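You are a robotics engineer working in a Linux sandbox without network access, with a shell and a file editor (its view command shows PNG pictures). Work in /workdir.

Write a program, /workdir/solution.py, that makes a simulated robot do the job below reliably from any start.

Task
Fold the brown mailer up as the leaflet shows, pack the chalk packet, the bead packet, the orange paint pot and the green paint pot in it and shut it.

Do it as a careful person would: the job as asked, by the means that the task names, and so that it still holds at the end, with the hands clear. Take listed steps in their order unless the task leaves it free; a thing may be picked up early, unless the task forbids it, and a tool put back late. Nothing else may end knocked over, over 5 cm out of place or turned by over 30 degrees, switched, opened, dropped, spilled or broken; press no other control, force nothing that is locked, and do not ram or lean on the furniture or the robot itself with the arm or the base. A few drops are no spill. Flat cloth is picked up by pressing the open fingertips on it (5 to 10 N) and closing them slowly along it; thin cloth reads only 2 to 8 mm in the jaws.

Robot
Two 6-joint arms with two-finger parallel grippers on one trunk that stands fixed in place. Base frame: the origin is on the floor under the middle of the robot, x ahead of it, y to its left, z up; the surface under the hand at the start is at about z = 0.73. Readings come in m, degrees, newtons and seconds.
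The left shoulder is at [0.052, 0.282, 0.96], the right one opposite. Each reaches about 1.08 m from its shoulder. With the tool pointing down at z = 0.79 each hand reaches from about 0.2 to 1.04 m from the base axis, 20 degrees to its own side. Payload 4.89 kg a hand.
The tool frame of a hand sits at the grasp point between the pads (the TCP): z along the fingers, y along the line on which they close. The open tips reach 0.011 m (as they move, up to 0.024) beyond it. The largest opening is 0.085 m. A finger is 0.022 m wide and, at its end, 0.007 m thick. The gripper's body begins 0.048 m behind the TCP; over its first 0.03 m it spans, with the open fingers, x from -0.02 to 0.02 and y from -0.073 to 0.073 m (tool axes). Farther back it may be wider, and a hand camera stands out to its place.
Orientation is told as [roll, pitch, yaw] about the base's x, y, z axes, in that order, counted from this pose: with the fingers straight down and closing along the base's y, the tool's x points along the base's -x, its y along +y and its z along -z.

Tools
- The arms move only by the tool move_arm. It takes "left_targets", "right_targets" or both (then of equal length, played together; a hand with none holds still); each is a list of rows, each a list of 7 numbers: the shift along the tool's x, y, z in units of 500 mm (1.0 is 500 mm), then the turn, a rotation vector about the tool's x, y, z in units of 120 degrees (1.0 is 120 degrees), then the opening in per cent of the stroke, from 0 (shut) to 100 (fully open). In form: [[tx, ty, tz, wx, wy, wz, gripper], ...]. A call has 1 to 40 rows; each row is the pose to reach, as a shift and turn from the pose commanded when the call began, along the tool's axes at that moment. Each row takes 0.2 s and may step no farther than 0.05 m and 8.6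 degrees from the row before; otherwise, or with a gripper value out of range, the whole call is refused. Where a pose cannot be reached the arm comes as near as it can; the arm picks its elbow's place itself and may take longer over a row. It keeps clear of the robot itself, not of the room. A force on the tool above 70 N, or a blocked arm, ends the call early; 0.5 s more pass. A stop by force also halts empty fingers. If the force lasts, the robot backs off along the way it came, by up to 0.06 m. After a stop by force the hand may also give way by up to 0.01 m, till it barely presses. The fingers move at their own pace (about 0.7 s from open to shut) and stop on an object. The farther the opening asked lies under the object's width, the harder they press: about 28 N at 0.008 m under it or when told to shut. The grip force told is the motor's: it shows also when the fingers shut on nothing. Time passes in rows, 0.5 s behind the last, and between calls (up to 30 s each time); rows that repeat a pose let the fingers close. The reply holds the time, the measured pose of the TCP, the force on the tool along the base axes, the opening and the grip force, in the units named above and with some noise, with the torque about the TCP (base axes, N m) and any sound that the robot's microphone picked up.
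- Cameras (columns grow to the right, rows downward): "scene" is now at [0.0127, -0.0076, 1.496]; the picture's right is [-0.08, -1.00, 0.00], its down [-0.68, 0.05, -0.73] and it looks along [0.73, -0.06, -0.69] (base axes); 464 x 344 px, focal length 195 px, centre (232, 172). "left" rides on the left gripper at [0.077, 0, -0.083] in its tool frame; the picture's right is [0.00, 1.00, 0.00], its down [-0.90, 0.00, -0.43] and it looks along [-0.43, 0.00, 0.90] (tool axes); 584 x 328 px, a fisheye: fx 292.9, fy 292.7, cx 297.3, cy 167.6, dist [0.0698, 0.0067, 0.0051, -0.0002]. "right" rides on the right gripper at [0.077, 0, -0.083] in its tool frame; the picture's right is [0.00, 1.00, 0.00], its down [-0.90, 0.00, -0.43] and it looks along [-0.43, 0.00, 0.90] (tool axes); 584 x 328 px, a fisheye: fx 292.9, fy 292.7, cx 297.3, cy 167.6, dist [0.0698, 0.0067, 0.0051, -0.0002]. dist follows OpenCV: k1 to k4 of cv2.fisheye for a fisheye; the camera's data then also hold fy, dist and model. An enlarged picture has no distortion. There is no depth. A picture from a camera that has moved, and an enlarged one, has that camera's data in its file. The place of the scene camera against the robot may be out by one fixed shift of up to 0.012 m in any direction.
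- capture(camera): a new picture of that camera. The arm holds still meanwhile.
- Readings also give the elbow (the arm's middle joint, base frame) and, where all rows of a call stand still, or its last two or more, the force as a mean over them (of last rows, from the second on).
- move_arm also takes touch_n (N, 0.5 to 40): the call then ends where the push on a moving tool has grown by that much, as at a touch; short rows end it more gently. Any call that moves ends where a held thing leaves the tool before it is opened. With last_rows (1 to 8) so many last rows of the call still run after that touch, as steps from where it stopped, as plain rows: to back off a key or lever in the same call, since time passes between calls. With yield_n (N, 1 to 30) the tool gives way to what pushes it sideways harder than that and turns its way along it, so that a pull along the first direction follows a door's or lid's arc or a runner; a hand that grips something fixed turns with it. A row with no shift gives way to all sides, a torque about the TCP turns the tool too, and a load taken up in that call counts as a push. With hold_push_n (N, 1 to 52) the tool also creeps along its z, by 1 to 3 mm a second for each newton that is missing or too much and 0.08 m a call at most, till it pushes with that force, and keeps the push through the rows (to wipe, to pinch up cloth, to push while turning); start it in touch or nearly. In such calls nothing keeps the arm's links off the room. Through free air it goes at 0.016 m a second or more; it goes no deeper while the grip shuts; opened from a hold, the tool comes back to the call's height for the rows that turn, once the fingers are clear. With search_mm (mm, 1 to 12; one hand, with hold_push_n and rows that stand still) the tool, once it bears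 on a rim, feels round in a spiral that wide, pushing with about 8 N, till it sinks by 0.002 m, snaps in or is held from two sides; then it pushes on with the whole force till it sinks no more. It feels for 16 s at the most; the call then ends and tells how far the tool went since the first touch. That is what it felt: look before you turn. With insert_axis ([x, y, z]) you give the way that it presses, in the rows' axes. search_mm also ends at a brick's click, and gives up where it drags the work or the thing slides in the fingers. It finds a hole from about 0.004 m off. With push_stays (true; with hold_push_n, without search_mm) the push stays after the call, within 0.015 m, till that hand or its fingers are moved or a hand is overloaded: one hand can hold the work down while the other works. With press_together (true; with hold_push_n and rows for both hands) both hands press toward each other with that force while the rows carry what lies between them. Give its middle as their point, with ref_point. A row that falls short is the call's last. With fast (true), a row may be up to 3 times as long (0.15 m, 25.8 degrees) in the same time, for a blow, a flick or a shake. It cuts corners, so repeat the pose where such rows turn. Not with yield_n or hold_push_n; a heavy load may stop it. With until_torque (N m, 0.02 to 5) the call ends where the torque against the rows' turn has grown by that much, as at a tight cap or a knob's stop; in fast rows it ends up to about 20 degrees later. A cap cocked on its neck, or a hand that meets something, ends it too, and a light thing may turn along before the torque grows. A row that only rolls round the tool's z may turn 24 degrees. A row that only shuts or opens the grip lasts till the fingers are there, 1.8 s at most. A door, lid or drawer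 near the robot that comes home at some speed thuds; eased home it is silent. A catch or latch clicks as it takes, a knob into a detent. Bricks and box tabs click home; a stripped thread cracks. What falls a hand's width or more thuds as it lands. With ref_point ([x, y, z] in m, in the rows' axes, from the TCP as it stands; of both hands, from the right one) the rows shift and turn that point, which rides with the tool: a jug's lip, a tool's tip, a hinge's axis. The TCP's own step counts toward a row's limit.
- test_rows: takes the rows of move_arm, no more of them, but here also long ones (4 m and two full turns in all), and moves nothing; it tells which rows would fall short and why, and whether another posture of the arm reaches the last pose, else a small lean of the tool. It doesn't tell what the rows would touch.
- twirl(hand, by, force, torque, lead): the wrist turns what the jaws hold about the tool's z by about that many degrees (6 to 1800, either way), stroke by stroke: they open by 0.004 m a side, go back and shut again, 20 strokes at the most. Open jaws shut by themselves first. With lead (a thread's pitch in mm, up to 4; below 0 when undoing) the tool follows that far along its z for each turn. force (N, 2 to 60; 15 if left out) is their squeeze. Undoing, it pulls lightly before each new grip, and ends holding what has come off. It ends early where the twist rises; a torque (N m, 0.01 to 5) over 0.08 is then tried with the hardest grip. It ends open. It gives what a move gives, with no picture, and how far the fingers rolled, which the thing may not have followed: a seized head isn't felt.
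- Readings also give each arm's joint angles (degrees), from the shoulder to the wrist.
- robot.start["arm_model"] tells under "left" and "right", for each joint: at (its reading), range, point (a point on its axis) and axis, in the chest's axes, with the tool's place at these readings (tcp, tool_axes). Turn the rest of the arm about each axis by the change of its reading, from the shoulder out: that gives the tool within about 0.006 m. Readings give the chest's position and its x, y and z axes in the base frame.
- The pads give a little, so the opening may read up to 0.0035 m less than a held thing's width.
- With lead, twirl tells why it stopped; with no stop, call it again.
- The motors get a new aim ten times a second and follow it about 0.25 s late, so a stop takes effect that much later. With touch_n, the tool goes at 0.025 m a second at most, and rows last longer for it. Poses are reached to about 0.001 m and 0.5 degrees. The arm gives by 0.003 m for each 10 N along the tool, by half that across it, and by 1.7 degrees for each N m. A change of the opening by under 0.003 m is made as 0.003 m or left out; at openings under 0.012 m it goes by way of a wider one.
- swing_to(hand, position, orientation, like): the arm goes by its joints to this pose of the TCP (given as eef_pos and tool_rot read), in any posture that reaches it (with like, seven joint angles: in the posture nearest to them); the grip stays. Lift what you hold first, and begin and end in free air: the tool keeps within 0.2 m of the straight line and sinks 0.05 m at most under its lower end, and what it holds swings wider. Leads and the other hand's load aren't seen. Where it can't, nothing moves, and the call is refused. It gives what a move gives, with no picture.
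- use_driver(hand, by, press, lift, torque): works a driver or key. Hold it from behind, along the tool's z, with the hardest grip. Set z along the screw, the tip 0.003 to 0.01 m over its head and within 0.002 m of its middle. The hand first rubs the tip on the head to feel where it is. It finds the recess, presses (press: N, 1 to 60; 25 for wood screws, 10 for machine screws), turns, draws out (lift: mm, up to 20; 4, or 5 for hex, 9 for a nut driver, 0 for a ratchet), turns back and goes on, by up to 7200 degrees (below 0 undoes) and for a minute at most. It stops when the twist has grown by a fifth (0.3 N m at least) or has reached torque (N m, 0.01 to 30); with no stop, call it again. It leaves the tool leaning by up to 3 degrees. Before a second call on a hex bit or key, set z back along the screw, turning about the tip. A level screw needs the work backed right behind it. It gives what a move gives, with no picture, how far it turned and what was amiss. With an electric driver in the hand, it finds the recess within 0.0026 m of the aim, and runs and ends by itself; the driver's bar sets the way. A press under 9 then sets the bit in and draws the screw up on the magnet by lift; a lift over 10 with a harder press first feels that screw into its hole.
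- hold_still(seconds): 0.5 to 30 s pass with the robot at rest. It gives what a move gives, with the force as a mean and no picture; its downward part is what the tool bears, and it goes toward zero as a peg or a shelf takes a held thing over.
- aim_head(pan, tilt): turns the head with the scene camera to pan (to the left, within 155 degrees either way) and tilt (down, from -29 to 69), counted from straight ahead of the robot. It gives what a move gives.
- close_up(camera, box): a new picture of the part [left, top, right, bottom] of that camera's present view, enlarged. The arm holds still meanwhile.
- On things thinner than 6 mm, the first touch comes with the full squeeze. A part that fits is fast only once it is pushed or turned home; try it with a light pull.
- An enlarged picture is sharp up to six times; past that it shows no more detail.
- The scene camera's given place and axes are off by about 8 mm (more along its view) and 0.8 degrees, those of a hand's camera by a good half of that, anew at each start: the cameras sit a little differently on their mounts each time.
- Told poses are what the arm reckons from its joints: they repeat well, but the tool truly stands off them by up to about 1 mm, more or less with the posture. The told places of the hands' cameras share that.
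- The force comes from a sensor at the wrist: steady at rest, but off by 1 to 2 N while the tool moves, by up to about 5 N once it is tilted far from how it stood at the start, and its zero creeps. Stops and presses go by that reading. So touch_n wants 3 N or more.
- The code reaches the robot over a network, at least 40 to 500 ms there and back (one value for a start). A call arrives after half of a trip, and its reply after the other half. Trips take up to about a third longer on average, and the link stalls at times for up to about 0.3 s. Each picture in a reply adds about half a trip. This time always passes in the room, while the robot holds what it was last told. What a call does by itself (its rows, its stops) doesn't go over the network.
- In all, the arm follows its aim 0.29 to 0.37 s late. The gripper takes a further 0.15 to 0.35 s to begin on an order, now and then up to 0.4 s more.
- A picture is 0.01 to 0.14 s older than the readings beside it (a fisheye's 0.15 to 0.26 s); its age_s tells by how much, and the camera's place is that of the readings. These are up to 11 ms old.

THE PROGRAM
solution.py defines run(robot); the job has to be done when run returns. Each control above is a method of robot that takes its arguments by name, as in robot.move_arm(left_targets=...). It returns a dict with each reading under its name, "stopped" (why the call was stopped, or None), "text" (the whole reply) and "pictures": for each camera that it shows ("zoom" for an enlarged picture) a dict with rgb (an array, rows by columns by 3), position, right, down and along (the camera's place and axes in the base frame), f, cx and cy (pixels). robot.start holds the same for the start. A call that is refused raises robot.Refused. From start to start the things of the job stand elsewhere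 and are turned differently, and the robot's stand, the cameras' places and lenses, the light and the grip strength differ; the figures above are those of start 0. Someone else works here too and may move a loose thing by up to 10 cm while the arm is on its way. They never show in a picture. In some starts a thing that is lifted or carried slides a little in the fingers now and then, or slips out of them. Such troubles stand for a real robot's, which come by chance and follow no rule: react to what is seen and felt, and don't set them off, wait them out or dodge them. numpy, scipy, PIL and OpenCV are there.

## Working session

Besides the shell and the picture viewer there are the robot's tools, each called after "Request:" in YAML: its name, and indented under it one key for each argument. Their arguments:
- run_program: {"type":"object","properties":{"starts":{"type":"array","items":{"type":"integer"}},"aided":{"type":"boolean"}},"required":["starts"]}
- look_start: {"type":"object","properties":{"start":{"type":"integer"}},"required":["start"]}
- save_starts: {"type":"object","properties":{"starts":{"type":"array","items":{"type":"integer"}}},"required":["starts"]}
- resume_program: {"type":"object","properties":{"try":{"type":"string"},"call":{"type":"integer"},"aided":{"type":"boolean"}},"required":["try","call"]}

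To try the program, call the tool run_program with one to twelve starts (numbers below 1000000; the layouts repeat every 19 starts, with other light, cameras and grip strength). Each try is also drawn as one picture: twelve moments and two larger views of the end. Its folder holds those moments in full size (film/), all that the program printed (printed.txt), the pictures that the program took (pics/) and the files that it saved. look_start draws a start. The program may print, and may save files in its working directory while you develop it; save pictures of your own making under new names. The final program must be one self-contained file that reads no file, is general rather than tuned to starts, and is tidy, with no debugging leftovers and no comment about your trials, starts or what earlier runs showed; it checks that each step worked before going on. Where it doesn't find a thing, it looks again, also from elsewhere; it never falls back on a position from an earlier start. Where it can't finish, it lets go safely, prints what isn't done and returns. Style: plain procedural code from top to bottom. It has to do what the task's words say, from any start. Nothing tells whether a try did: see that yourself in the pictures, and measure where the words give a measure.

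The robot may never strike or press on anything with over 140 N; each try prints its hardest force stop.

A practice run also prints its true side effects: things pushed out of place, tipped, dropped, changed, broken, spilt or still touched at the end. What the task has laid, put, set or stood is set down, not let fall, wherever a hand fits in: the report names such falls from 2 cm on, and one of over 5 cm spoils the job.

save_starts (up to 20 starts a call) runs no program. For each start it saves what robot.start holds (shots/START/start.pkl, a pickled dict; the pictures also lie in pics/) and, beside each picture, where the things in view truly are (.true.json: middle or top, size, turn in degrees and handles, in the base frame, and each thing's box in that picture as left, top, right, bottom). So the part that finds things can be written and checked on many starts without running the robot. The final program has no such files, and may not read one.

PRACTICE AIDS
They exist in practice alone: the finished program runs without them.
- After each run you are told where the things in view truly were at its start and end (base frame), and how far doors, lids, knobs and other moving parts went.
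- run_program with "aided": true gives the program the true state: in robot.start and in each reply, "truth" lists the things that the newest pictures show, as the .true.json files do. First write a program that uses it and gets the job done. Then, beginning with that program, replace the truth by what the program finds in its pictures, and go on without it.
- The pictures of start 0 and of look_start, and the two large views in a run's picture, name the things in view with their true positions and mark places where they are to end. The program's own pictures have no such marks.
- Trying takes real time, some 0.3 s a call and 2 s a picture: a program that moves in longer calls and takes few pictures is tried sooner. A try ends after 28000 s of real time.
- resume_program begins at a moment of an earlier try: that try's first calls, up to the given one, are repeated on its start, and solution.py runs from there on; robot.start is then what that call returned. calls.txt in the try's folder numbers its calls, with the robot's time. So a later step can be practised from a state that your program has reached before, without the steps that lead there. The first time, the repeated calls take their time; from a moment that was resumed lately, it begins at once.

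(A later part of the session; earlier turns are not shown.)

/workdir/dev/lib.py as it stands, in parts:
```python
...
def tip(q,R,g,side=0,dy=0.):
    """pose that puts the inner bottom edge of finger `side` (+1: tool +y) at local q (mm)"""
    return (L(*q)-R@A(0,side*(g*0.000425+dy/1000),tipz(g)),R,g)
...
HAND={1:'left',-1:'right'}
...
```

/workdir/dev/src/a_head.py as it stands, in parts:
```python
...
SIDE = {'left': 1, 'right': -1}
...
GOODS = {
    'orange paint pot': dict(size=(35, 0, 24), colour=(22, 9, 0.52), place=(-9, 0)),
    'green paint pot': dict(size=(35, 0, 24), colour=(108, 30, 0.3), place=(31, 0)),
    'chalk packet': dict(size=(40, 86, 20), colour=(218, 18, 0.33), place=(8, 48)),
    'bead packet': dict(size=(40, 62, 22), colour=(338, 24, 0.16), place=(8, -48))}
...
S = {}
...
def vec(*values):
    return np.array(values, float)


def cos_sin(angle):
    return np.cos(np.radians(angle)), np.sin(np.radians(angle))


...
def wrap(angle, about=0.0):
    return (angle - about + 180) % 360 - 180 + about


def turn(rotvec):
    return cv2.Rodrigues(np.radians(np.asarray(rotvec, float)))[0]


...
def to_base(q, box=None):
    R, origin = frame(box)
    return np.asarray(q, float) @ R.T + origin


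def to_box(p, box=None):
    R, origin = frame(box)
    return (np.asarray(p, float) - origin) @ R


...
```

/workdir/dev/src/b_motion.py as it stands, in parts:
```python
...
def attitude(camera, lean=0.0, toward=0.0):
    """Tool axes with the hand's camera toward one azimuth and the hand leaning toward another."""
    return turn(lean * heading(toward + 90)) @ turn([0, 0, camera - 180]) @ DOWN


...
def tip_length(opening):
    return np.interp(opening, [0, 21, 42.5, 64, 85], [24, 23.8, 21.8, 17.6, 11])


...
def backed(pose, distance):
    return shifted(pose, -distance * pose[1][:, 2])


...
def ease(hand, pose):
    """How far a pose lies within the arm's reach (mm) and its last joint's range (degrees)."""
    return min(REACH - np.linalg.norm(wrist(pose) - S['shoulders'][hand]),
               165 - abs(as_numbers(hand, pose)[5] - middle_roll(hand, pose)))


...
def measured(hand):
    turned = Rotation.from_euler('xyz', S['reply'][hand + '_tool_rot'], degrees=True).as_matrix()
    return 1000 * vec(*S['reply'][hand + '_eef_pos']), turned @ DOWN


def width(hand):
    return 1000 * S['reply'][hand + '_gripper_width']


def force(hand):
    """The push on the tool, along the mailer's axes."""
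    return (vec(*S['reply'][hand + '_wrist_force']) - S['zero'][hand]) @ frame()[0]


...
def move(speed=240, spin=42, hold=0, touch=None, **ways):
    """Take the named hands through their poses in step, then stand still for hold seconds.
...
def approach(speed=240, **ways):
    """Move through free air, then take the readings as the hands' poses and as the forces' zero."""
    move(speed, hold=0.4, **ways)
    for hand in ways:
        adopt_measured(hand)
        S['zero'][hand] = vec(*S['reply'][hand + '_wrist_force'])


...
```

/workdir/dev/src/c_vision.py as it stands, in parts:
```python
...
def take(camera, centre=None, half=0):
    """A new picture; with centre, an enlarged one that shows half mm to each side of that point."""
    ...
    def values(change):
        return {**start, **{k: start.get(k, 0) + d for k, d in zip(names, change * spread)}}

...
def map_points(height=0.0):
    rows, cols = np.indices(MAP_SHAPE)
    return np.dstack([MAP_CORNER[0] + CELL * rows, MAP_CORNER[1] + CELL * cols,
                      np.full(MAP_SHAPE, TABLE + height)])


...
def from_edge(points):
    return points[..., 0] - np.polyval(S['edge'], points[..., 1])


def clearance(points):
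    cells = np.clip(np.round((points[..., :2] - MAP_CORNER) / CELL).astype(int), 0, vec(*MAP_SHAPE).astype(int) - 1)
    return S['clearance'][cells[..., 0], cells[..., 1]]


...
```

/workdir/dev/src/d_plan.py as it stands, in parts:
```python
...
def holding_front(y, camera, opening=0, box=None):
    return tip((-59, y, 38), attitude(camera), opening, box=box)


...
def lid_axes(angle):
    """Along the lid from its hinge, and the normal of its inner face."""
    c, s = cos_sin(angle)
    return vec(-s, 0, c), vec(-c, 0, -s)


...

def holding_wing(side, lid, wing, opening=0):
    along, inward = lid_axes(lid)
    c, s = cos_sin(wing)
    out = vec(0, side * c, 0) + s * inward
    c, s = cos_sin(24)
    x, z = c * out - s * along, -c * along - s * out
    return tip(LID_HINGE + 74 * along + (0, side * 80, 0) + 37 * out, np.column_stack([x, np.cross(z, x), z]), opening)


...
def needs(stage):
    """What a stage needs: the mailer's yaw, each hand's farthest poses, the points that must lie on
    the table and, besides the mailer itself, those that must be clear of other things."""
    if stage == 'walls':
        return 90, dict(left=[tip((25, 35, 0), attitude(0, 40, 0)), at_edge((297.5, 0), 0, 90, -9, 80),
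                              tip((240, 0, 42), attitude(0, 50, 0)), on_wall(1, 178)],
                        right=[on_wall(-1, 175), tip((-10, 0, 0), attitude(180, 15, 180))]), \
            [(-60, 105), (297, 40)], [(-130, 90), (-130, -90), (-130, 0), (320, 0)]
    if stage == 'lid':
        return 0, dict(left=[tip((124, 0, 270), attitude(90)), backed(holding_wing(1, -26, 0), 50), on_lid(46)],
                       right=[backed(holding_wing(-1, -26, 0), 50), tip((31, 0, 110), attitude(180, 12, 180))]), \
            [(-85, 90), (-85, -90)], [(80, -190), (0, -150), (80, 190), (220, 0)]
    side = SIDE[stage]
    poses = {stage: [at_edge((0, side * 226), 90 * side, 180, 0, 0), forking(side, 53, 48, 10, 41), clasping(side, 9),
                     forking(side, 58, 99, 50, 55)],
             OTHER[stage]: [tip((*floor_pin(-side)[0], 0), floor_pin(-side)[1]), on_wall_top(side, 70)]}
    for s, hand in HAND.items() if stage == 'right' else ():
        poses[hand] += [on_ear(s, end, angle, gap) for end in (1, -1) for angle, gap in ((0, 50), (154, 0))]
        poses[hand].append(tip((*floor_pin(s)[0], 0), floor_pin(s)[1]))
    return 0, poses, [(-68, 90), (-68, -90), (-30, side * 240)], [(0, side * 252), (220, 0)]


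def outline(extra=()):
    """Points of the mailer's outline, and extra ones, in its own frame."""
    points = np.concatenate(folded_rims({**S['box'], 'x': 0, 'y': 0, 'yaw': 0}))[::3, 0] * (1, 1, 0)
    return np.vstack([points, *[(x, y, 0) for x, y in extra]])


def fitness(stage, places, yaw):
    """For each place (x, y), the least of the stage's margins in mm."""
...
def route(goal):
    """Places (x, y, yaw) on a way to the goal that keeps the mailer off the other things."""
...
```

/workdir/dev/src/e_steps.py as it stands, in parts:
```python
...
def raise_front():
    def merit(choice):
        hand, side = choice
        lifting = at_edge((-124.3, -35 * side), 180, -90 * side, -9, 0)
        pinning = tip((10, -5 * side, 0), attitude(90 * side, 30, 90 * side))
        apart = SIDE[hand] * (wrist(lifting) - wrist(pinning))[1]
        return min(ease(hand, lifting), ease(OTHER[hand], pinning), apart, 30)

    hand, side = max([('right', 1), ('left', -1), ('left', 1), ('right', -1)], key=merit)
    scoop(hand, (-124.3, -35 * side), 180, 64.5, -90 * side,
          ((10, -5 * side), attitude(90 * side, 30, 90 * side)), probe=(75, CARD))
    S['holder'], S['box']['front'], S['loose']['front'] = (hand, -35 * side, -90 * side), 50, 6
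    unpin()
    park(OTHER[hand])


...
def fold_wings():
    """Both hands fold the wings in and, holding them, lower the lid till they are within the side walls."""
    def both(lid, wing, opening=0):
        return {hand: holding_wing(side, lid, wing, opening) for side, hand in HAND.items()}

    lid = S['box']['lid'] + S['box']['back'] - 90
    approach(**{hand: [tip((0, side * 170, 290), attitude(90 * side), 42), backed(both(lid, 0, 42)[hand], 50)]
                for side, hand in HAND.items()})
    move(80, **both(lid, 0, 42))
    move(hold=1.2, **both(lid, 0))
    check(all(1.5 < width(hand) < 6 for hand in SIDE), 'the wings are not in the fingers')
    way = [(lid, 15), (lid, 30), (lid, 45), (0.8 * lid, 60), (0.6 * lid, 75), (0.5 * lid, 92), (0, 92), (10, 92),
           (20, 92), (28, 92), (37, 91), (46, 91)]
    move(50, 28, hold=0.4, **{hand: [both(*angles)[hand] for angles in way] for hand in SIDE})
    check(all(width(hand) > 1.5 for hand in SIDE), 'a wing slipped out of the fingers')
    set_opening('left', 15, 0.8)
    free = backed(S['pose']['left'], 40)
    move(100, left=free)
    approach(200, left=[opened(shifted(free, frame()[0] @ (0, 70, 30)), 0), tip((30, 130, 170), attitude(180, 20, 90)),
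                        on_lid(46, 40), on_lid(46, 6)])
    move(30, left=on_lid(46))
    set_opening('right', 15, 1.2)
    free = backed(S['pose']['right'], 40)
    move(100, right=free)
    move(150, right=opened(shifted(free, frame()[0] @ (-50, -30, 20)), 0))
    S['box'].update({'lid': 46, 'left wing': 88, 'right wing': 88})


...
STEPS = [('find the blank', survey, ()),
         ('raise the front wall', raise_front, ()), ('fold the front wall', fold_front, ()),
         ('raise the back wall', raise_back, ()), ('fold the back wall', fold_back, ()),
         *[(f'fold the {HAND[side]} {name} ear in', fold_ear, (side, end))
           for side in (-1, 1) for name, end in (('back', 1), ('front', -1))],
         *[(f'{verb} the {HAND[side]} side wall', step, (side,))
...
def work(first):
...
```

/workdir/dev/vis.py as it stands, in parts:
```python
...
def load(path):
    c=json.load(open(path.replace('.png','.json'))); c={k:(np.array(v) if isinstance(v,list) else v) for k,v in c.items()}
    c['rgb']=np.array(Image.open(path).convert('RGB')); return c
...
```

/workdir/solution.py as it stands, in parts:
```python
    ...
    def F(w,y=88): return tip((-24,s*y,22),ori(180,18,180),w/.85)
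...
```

```bash
cd /workdir/dev; cat > shim.py <<'E'


# ======== dev shim
import sys, pickle, glob, time
np.set_printoptions(precision=1, suppress=True, linewidth=250)
D = dict(n=0, truth={}, shown={})
_log = open('log.txt', 'w')
def log(*a): print(*a, file=_log, flush=True)
AB={'front wall':'F','back wall':'B','lid':'Lid','tuck flap':'tk','left front ear':'lfe','right front ear':'rfe','left back ear':'lbe','right back ear':'rbe','left outer wall':'LO','left wall top':'LT','left inner wall':'LI','right outer wall':'RO','right wall top':'RT','right inner wall':'RI','left lid wing':'lw','right lid wing':'rw'}
MY={'front':'F','back':'B','lid':'Lid','tuck':'tk','left front ear':'lfe','right front ear':'rfe','left back ear':'lbe','right back ear':'rbe','left outer':'LO','right outer':'RO','left wing':'lw','right wing':'rw','left inner':'LI','right inner':'RI'}
def _where():
    f = sys._getframe(2); names = []
    while f and f.f_code.co_name not in ('work', '_step'):
        if f.f_code.co_name not in ('move', '_look', 'look'): names.append(f'{f.f_code.co_name}:{f.f_lineno}' if f.f_back.f_code.co_name == '_step' or not names else f.f_code.co_name)
        f = f.f_back
    return '<'.join(names[:3])
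def _tm():
    m = D['truth'].get('brown mailer')
    if not m: return ''
    q = to_box(1000 * vec(*m['centre'])); return f"@{q[0]:.1f},{q[1]:.1f},{wrap(m['yaw'] + 90 - S['box']['yaw']):.1f}" + (f" t{m['tilt']}" if m['tilt'] else '')
_call = call
def call(name, **a):
    r = _call(name, **a); D['n'] += 1
    t = r.get('truth') or []; t = t.get('things', t) if isinstance(t, dict) else t
    D['truth'].update({x['name']: x for x in t}); ch = []
    for x in t:
        k = AB.get(x['name'][13:])
        if k and 'now' in x and abs(x['now'] - D['shown'].get(k, 0)) > 1.5: D['shown'][k] = x['now']; ch.append(f"{k}={x['now']:.0f}")
        if x['name'] in GOODS:
            c = 1000 * vec(*x['centre'])
            if np.linalg.norm(c - D['shown'].get(x['name'], 0)) > 3: D['shown'][x['name']] = c; ch.append(f"{x['name'][:5]}={to_box(c).round()}t{x['tilt']}")
    if name == 'move_arm':
        o = f"{D['n']} {r['time']:.0f}s {_where()}"
        for h in SIDE:
            if h + '_targets' in a or (S['pinned'] or [0])[0] == h:
                p, R = measured(h); q = to_box(p + R[:, 2] * tip_length(width(h)))
                o += f" | {h[0].upper()}" + (f"({q[0]:.0f},{q[1]:.0f},{q[2]:.1f}) w{width(h):.1f}" if h + '_targets' in a else '') + " F(%.0f,%.0f,%.0f)" % tuple(force(h))
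        m = _tm() if any(x['name'] == 'brown mailer' for x in t) else ''
        if m == D.get('m'): m = ''
        elif m: D['m'] = m
        odd = {k: v for k, v in r.items() if not k.startswith(('left_', 'right_', 'chest', 'head', 'truth', 'pictures', 'text', 'time', 'stopped')) and 'allow a turn' not in k and 'stops so far' not in k}
        log(o, *ch, m, '!!' + r['stopped'] if r['stopped'] and 'as much' not in r['stopped'] else '', '!!' + str(odd) if odd else '')
    elif ch: log('  ', name, *ch)
    return r
_look = look
def look(**loose):
    moved = _look(**loose); b = S['box']
    log(f"   LOOK {D['n']} moved {moved:.1f} share {D.get('share', 0):.2f} box {b['x']:.0f},{b['y']:.0f},{b['yaw']:.1f} err {_tm()}", *[f"{MY.get(k, k)}={b[k]:.0f}/{D['shown'].get(MY.get(k), 0):.0f}" for k in {**S['loose'], **loose}])
    with open('looks.pkl', 'ab') as f: pickle.dump((D['n'], dict(b), dict(S['mounts']), dict(S['loose']), dict(D['shown']), D['truth'].get('brown mailer')), f)
    return moved
_lm = locate_mailer
def locate_mailer(*a):
    b, D['share'] = _lm(*a); return b, D['share']
_bp = best_place
def best_place(stage):
    g, m = _bp(stage); b = S['box']; now = fitness(stage, [(b['x'], b['y'])], b['yaw'])[0]
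    if now < 25: log(f'   PLAN {stage} now {now:.0f} best {m:.0f} at', g)
    return g, m
_lg = locate_goods
def locate_goods(view, name, *a):
    p = _lg(view, name, *a); t = D['truth'].get(name)
    log('   GOODS', name, view['camera'], p, 'err', p is not None and t and np.r_[p[:2] - 1000 * vec(*t['centre'][:2]), wrap(2 * (p[2] - t['yaw'] - 90)) / 2])
    return p
def _wrap(i, name, step):
    def _step(*a):
        log(f"== STEP {i} {name} n={D['n']} t={S['reply']['time']:.0f}", _tm())
        if i == 1: log('   mounts', vec(*S['mounts'].values()), 'edge', S['edge'], S['box'])
        with open('state.pkl', 'ab') as f: pickle.dump((i, {k: v for k, v in S.items() if k not in ('robot', 'reply', 'whole')} | {'whole': S.get('whole') and {**S['whole'], 'rgb': 0, 'warm': 0, 'light': np.zeros(S['whole']['light'].shape, bool)}}, D), f)
        if i == STOP: raise SystemExit
        try: step(*a)
        except Failed as e:
            log('XX FAILED', name, e)
            if HALT: take('scene', to_base((40, 0, 30)), 260); raise SystemExit
            raise
    return _step
STEPS[:] = [(n, _wrap(i, n, s), a) for i, (n, s, a) in enumerate(STEPS)]
survey = STEPS[0][1]
_run = run
def run(robot):
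    try:
        if not RESUME: return _run(robot)
        with open(glob.glob(f'/workdir/runs/{RESUME[0]}*/state.pkl')[0], 'rb') as f:
            while True:
                i, s, d = pickle.load(f)
                if i == RESUME[1]: break
        S.update(s, robot=robot, reply=robot.start); D.update(d); work(i)
    except SystemExit: pass
    finally: log('END', *[f'{k}={v:.0f}' for k, v in D['shown'].items() if k not in GOODS])
E
cat > build.sh <<'E'
#!/bin/bash
# build.sh final | build.sh STOP HALT [RUN STEP]
cd /workdir/dev
cat src/a_head.py src/b_motion.py src/c_vision.py src/d_plan.py src/e_steps.py > ../solution.py
if [ "$1" != final ]; then
  cat shim.py >> ../solution.py
  if [ -n "$3" ]; then R="('$3', $4)"; grep "== STEP $4 " ../runs/$3*/log.txt | head -1; else R=None; fi
  echo "STOP, HALT, RESUME = $1, $2, $R" >> ../solution.py
fi
python -m py_compile ../solution.py; rm -rf ../__pycache__
E
chmod +x build.sh; cat > t5.py <<'E'
import pickle,json,numpy as np,time
exec(''.join(open('src/'+f).read() for f in ('a_head.py','b_motion.py','c_vision.py','d_plan.py')))
np.set_printoptions(precision=0,suppress=True,linewidth=200)
S['shoulders']={'left':vec(60,420,960),'right':vec(60,-420,960)}
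for n,(T,edge,cl) in pickle.load(open('/tmp/maps.pkl','rb')).items():
    tr=json.load(open(f'../shots/{n}/pics/000_scene.true.json')); tr={x['name']:x for x in (tr if isinstance(tr,list) else tr['things'])}
    c=1000*np.mean([tr[g]['centre'] for g in GOODS],0); q=(map_points()-c)@turn([0,0,tr['chalk packet']['yaw']])
    th=(abs(q[...,0])<86)&(abs(q[...,1])<130)|(from_edge(map_points(0)) if S.update(edge=edge) else map_points()[...,0]>edge[1]+490)
    S['clearance']=4*cv2.distanceTransform(1-th.astype(np.uint8),cv2.DIST_L2,5)
    S['box']={**T,'front':50}; o=[]; t0=time.time()
    for stage,upd in (('walls',{}),('right',dict(front=90,back=90,lid=-23)),('left',{'right outer':90,'right top':80,'right inner':100,**{f'{a} {b} ear':90 for a in SIDE for b in('front','back')}}),('lid',{'left outer':90,'left top':80,'left inner':100})):
        S['box'].update(upd); g,m=best_place(stage); b=S['box']; now=fitness(stage,[(b['x'],b['y'])],b['yaw'])[0]
        if now>=min(m-6,12) and stage in('left','lid'): o.append(f'stay {now:.0f}'); continue
        way=route(g); low=min(clearance(to_base(outline(),w)).min() for w in way)
        grips={(hand,y,camera):min(ease(hand,holding_front(y,camera,0,box)) for box in [S['box'],*way]) for hand in SIDE for y in(-35,35) for camera in(90,-90)}
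        k=max(grips,key=grips.get); o.append(f"{g} m{m:.0f} way{low:.0f} {k[0][0]}{grips[k]:.0f}"+(f"/{grips['right',-35,-90]:.0f}" if stage=='walls' else '')); S['box'].update(way[-1])
    print(n,round(edge[1]),*o,round(time.time()-t0,1),sep=' | ')
E
python t4.py >/dev/null; python t5.py
```

```text
0 | 618 | [760. 190.  90.] m35 way36 l78/-4 | [740. 170.   0.] m35 way54 l88 | stay 35 | [710.  50.   0.] m7 way66 l88 | 0.7
1 | 521 | [670. 120.  90.] m35 way56 l78/12 | [670. 120.   0.] m35 way51 l94 | stay 35 | stay 24 | 0.6
2 | 568 | [720. 170.  90.] m35 way38 l117/14 | [710. 170.   0.] m35 way41 l89 | stay 35 | [690. 140.  -6.] m28 way90 r104 | 0.7
3 | 468 | [610.  30.  90.] m35 way26 l88/8 | [580. 100.   0.] m35 way25 l99 | stay 35 | stay 27 | 0.6
4 | 620 | [760.  40.  90.] m35 way28 l118/4 | [740.  60.   0.] m35 way35 l92 | stay 35 | [710.  50.   0.] m5 way113 r105 | 0.7
5 | 520 | [690. 100.  90.] m35 way22 l61/10 | [720. 160.   0.] m35 way44 l90 | stay 35 | [650. 140.   0.] m35 way131 r103 | 0.7
6 | 567 | [710. 200.  90.] m35 way39 l62/16 | [710. 220.   0.] m35 way54 l85 | stay 35 | [690. 150.  -6.] m26 way79 l85 | 0.7
7 | 565 | [750.  10.  90.] m35 way24 l109/3 | [750.  80.   0.] m35 way46 l90 | stay 35 | [680.  70.   0.] m30 way147 r102 | 0.7
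8 | 664 | [790. 180.  90.] m20 way32 l67/-189 | [760. 270.  -6.] m15 way17 l73 | [760. 180.   0.] m26 way32 l73 | [730.  80.   0.] m-20 way0 l74 | 0.7
9 | 520 | [710. 110.  90.] m35 way40 l128/10 | [730. 170.   0.] m35 way46 l89 | stay 35 | [650. 140.   0.] m35 way118 r89 | 0.7
10 | 569 | [770. 180.  90.] m35 way20 l112/-6 | [730. 200.   0.] m35 way42 l86 | stay 35 | [690. 150.  -6.] m28 way79 l85 | 0.7
11 | 516 | [740. 190.  90.] m35 way36 l144/12 | [680. 300.   0.] m35 way36 l77 | stay 12 | [640. 250.  -6.] m30 way95 l80 | 0.6
12 | 568 | [710. 170.  90.] m35 way24 l54/14 | [700. 220.   0.] m35 way32 l85 | stay 35 | [690. 170.  -6.] m21 way76 l83 | 0.7
13 | 516 | [720. 200.  90.] m35 way20 l49/15 | [720. 210.   0.] m35 way55 l85 | stay 35 | [640. 160.   0.] m35 way102 l85 | 0.7
14 | 613 | [760. 110.  90.] m35 way0 l108/-18 | [730. 180.   0.] m35 way40 l88 | stay 35 | [710. 160.  -6.] m4 way100 l83 | 0.7
15 | 566 | [720.  70.  90.] m35 way28 l65/7 | [720.  70.   0.] m35 way31 l97 | stay 35 | [680.  70.   0.] m29 way92 r107 | 0.6
16 | 575 | [720. 140.  90.] m35 way60 l50/12 | [720. 140.   0.] m35 way59 l91 | stay 35 | [690.  50.   0.] m24 way78 r102 | 0.6
17 | 520 | [700. 160.  90.] m35 way28 l87/14 | [700. 180.   0.] m35 way42 l88 | stay 35 | [640. 160.   0.] m35 way116 r104 | 0.6
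18 | 660 | [800. 140.  90.] m35 way38 l104/-8 | [770. 160.  -6.] m31 way32 l73 | stay 33 | [730.  60.   0.] m-15 way9 l82 | 0.6
```

```bash
cd /workdir/dev; python - <<'E'
s=open('src/d_plan.py').read()
s=s.replace('''def holding_wing(side, lid, wing, opening=0):
    along, inward = lid_axes(lid)
    c, s = cos_sin(wing)
    out = vec(0, side * c, 0) + s * inward
    c, s = cos_sin(24)
    x, z = c * out - s * along, -c * along - s * out
    return tip(LID_HINGE + 74 * along + (0, side * 80, 0) + 37 * out, np.column_stack([x, np.cross(z, x), z]), opening)
''','''def holding_wing(side, lid, wing, opening=0, tilt=0):
    """tilt brings the hand forward out of the wing's plane, which spares reach."""
    along, inward = lid_axes(lid)
    c, s = cos_sin(wing)
    out = vec(0, side * c, 0) + s * inward
    c, s = cos_sin(24)
    x, z = c * out - s * along, -c * along - s * out
    R = turn([0, -tilt, 0]) @ np.column_stack([x, np.cross(z, x), z])
    return tip(LID_HINGE + 74 * along + (0, side * 80, 0) + 37 * out, R, opening)
''')
s=s.replace("backed(holding_wing(1, -26, 0), 50)","backed(holding_wing(1, -30, 0, 42, 20), 45)").replace("backed(holding_wing(-1, -26, 0), 50)","backed(holding_wing(-1, -30, 0, 42, 20), 45)")
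s=s.replace("[(-85, 90), (-85, -90)], [(80, -190)","[(-70, 90), (-70, -90)], [(80, -190)")
open('src/d_plan.py','w').write(s)
s=open('src/e_steps.py').read()
s=s.replace("[('right', 1), ('left', -1), ('left', 1), ('right', -1)]","[('left', -1), ('right', 1), ('left', 1), ('right', -1)]")
s=s.replace('''    def both(lid, wing, opening=0):
        return {hand: holding_wing(side, lid, wing, opening) for side, hand in HAND.items()}
''','''    def both(*angles):
        return {hand: holding_wing(side, *angles) for side, hand in HAND.items()}
''')
s=s.replace('''    approach(**{hand: [tip((0, side * 170, 290), attitude(90 * side), 42), backed(both(lid, 0, 42)[hand], 50)]
                for side, hand in HAND.items()})
    move(80, **both(lid, 0, 42))
    move(hold=1.2, **both(lid, 0))
''','''    ready = both(lid, 0, 42, -10 - lid)
    approach(**{hand: [tip((0, side * 170, 290), attitude(90 * side), 42), backed(ready[hand], 45)]
                for side, hand in HAND.items()})
    move(80, **ready)
    move(16, hold=1, **both(-10, 0))
''')
s=s.replace("way = [(lid, 15), (lid, 30), (lid, 45), (0.8 * lid, 60), (0.6 * lid, 75), (0.5 * lid, 92), (0, 92), (10, 92),\n           (20, 92), (28, 92), (37, 91), (46, 91)]","way = [(-10, wing) for wing in range(15, 91, 15)] + [(lid, 92) for lid in range(-8, 47, 9)]")
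open('src/e_steps.py','w').write(s)
E
python t5.py | cut -d'|' -f1,2,5,6; ./build.sh None True
```

```text
0 | 618 | stay 35 | [720. 140.   0.] m31 way106 l88 
1 | 521 | stay 35 | stay 35 
2 | 568 | stay 35 | stay 32 
3 | 468 | stay 35 | stay 35 
4 | 620 | stay 35 | [720. 140.   0.] m30 way116 r101 
5 | 520 | stay 35 | stay 27 
6 | 567 | stay 35 | [690. 200.   0.] m35 way140 l85 
7 | 565 | stay 35 | [700. 100.   0.] m35 way168 r102 
8 | 664 | [760. 180.   0.] m26 way32 l73 | [740. 180.   0.] m0 way29 l87 
9 | 520 | stay 35 | stay 14 
10 | 569 | stay 35 | [700. 180.   0.] m35 way114 l86 
11 | 516 | stay 12 | [640. 250.   0.] m35 way108 l77 
12 | 568 | stay 35 | stay 19 
13 | 516 | stay 35 | [690. 200.   0.] m35 way136 l85 
14 | 613 | stay 35 | [720. 140.   0.] m31 way88 l88 
15 | 566 | stay 35 | [690.  80.   0.] m35 way90 r107 
16 | 575 | stay 35 | stay 31 
17 | 520 | stay 35 | stay 35 
18 | 660 | stay 33 | [740. 150.   0.] m10 way96 l82 
```

Request:
run_program:
  starts: [17]
  aided: true

```text
start 17: the program ran to its end; ended at 57 s after 31 calls; force stops 0; side effects: kit is still touched; kit front is still touched; picture: runs/044_start17/film.png
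truly, at the start (base frame, m): brown mailer middle [0.696, 0.162, 0.731], turned -93.0 degrees; chalk packet middle [0.723, -0.224, 0.744], turned 45.0 degrees; brown mailer inside top [0.7, 0.162, 0.733], turned -93.0 degrees; bead packet middle [0.774, -0.173, 0.745], turned 45.0 degrees; orange paint pot middle [0.799, -0.299, 0.746], turned 45.0 degrees; green paint pot middle [0.85, -0.249, 0.746], turned 45.0 degrees; brown mailer front wall middle [0.605, 0.167, 0.731], turned to 0.0 degrees (shut 90.0, open 0.0); brown mailer left front ear middle [0.613, 0.281, 0.731], turned to -0.0 degrees (shut 90.0, open 0.0); brown mailer right front ear middle [0.599, 0.054, 0.731], turned to -0.0 degrees (shut 90.0, open 0.0); brown mailer left outer wall middle [0.704, 0.285, 0.731], turned to -0.0 degrees (shut 90.0, open 0.0); brown mailer left wall top middle [0.706, 0.321, 0.731], turned to 0.0 degrees (shut 90.0, open 0.0); brown mailer right outer wall middle [0.689, 0.039, 0.731], turned to -0.0 degrees (shut 90.0, open 0.0); brown mailer left inner wall middle [0.708, 0.356, 0.731], turned to 0.0 degrees (shut 90.0, open 0.0); brown mailer back wall middle [0.788, 0.156, 0.731], turned to -0.0 degrees (shut 90.0, open 0.0); brown mailer right wall top middle [0.687, 0.003, 0.731], turned to 0.0 degrees (shut 90.0, open 0.0); brown mailer left back ear middle [0.793, 0.27, 0.731], turned to 0.0 degrees (shut 90.0, open 0.0)
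truly, at the end (base frame, m): brown mailer middle [0.696, 0.162, 0.731], turned -94.0 degrees; chalk packet middle [0.723, -0.224, 0.744], turned 45.0 degrees; brown mailer inside top [0.7, 0.162, 0.733], turned -94.0 degrees; bead packet middle [0.774, -0.173, 0.745], turned 45.0 degrees; orange paint pot middle [0.799, -0.299, 0.746], turned 45.0 degrees; green paint pot middle [0.85, -0.249, 0.746], turned 45.0 degrees; brown mailer front wall middle [0.605, 0.167, 0.731], turned to 0.0 degrees (shut 90.0, open 0.0); brown mailer left front ear middle [0.613, 0.281, 0.731], turned to 0.0 degrees (shut 90.0, open 0.0); brown mailer back wall middle [0.788, 0.156, 0.731], turned to 0.0 degrees (shut 90.0, open 0.0); brown mailer left outer wall middle [0.704, 0.285, 0.731], turned to 0.0 degrees (shut 90.0, open 0.0); brown mailer right outer wall middle [0.689, 0.039, 0.731], turned to 0.0 degrees (shut 90.0, open 0.0); brown mailer right back ear middle [0.779, 0.043, 0.731], turned to 0.0 degrees (shut 90.0, open 0.0); brown mailer left wall top middle [0.706, 0.321, 0.732], turned to -0.0 degrees (shut 90.0, open 0.0); brown mailer left back ear middle [0.793, 0.27, 0.731], turned to 0.0 degrees (shut 90.0, open 0.0); brown mailer right front ear middle [0.599, 0.054, 0.731], turned to 0.0 degrees (shut 90.0, open 0.0); brown mailer right wall top middle [0.686, 0.003, 0.732], turned to -0.0 degrees (shut 90.0, open 0.0)
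truly, parts that move: brown mailer front wall turns from 90 (shut) to 0 (open) degrees: 0 at the start, 0 to 0 on the way, 0 at the end; brown mailer left front ear turns from 90 (shut) to 0 (open) degrees: -0 at the start, -0 to -0 on the way, 0 at the end; brown mailer right front ear turns from 90 (shut) to 0 (open) degrees: -0 at the start, -0 to -0 on the way, 0 at the end; brown mailer left outer wall turns from 90 (shut) to 0 (open) degrees: -0 at the start, -0 to -0 on the way, 0 at the end; brown mailer left wall top turns from 90 (shut) to 0 (open) degrees: 0 at the start, 0 to 0 on the way, -0 at the end; brown mailer right outer wall turns from 90 (shut) to 0 (open) degrees: -0 at the start, -0 to -0 on the way, 0 at the end; brown mailer left inner wall turns from 90 (shut) to 0 (open) degrees: 0 at the start, 0 to 0 on the way, -0 at the end; brown mailer back wall turns from 90 (shut) to 0 (open) degrees: -0 at the start, -0 to -0 on the way, 0 at the end
```

```bash
cd /workdir; cat runs/044_start17/log.txt | cut -c1-230; ls runs/044_start17/pics
```

```text
== STEP 0 find the blank n=0 t=0 
1 3s park:315<survey:574 | L(-301,370,278.7) w85.1 F(0,0,1) | R(-330,-490,279.2) w85.1 F(-0,0,0) chalk=[ -27. -374.   14.]t0 bead =[  24. -323.   15.]t0 orang=[  49. -449.   16.]t0 green=[ 100. -399.   16.]t0 @-54.0,12.0,-3.0  
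4 8s approach:300<survey:582 | R(-38,-32,259.3) w0.0 F(-1,-0,-0) @6.7,-7.4,2.0  
6 12s approach:300<survey:582 | R(46,-117,260.1) w0.0 F(-0,-0,-0)   
8 16s park:315<survey:584 | R(-223,-532,266.6) w0.0 F(1,0,0)   
9 20s approach:300<survey:582 | L(18,92,264.4) w0.0 F(-0,1,0)   
11 23s approach:300<survey:582 | L(-49,35,253.8) w0.0 F(-0,0,-0)   
13 26s approach:300<survey:582 | L(-19,-50,264.0) w0.0 F(-0,-1,0)   
15 30s park:315<survey:584 | L(-270,328,267.3) w0.0 F(0,0,-0)   
== STEP 1 raise the front wall n=17 t=30 @-0.1,-0.6,0.7
   mounts [-7.1 -2.1  3.9 -0.1 -0.4 -0.2  4.1  0.  -7.6  0.7  0.1 -0.1  0.2  2.1 -5.2 -0.1 -0.1 -0.1] edge (np.float64(0.0), np.float64(516.0)) {'x': np.float64(696.1781564178114), 'y': np.float64(162.57393718166483), 'yaw': np.fl
18 35s approach:300<scoop<raise_front:907 | L(-8,35,132.1) w85.1 F(1,-0,0) @-0.1,-0.6,0.7  
   LOOK 19 moved 0.1 share 0.81 box 696,163,-3.7 err @-0.2,-0.7,0.7
20 37s approach:300<scoop<raise_front:907 | L(-7,35,13.9) w85.1 F(-0,0,-0) @-0.2,-0.7,0.7  
21 38s scoop:878<raise_front:907 | L(-7,35,4.7) w85.1 F(0,0,1)   
22 41s scoop:881<raise_front:907 | L(-91,35,5.6) w85.1 F(1,-0,0)   
23 46s approach:300<pin<scoop | R(9,5,17.0) w0.0 F(0,-1,0)   
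24 47s pin:332<scoop<raise_front:907 | R(10,6,8.3) w0.0 F(0,-0,1) @-0.2,-0.7,-0.3  
25 49s press:323<pin<scoop | R(10,5,7.8) w0.0 F(6,1,18)   
26 50s press:323<pin<scoop | R(10,5,7.7) w0.0 F(5,1,22)   
27 53s scoop:884<raise_front:907 | L(-78,36,4.7) w85.1 F(-1,-1,2) | R F(6,2,22)   
28 54s scoop:889<raise_front:907 | L(-76,35,4.7) w85.1 F(-1,-0,3) | R F(5,1,22)   
29 56s scoop:889<raise_front:907 | L(-73,35,4.7) w85.1 F(-2,-1,3) | R F(5,1,22)   
30 57s scoop:889<raise_front:907 | L(-70,35,4.6) w85.1 F(-2,-1,2) | R F(5,2,22)   
XX FAILED raise the front wall the edge of the flap was not caught
END
000_left.json
000_left.png
000_right.json
000_right.png
000_scene.json
000_scene.png
003_scene.json
003_scene.png
005_right.json
005_right.png
008_right.json
008_right.png
012_left.json
012_left.png
014_left.json
014_left.png
017_left.json
017_left.png
019_zoom.json
019_zoom.png
020_scene.json
020_scene.png
022_zoom.json
022_zoom.png
037_zoom.json
037_zoom.png
```

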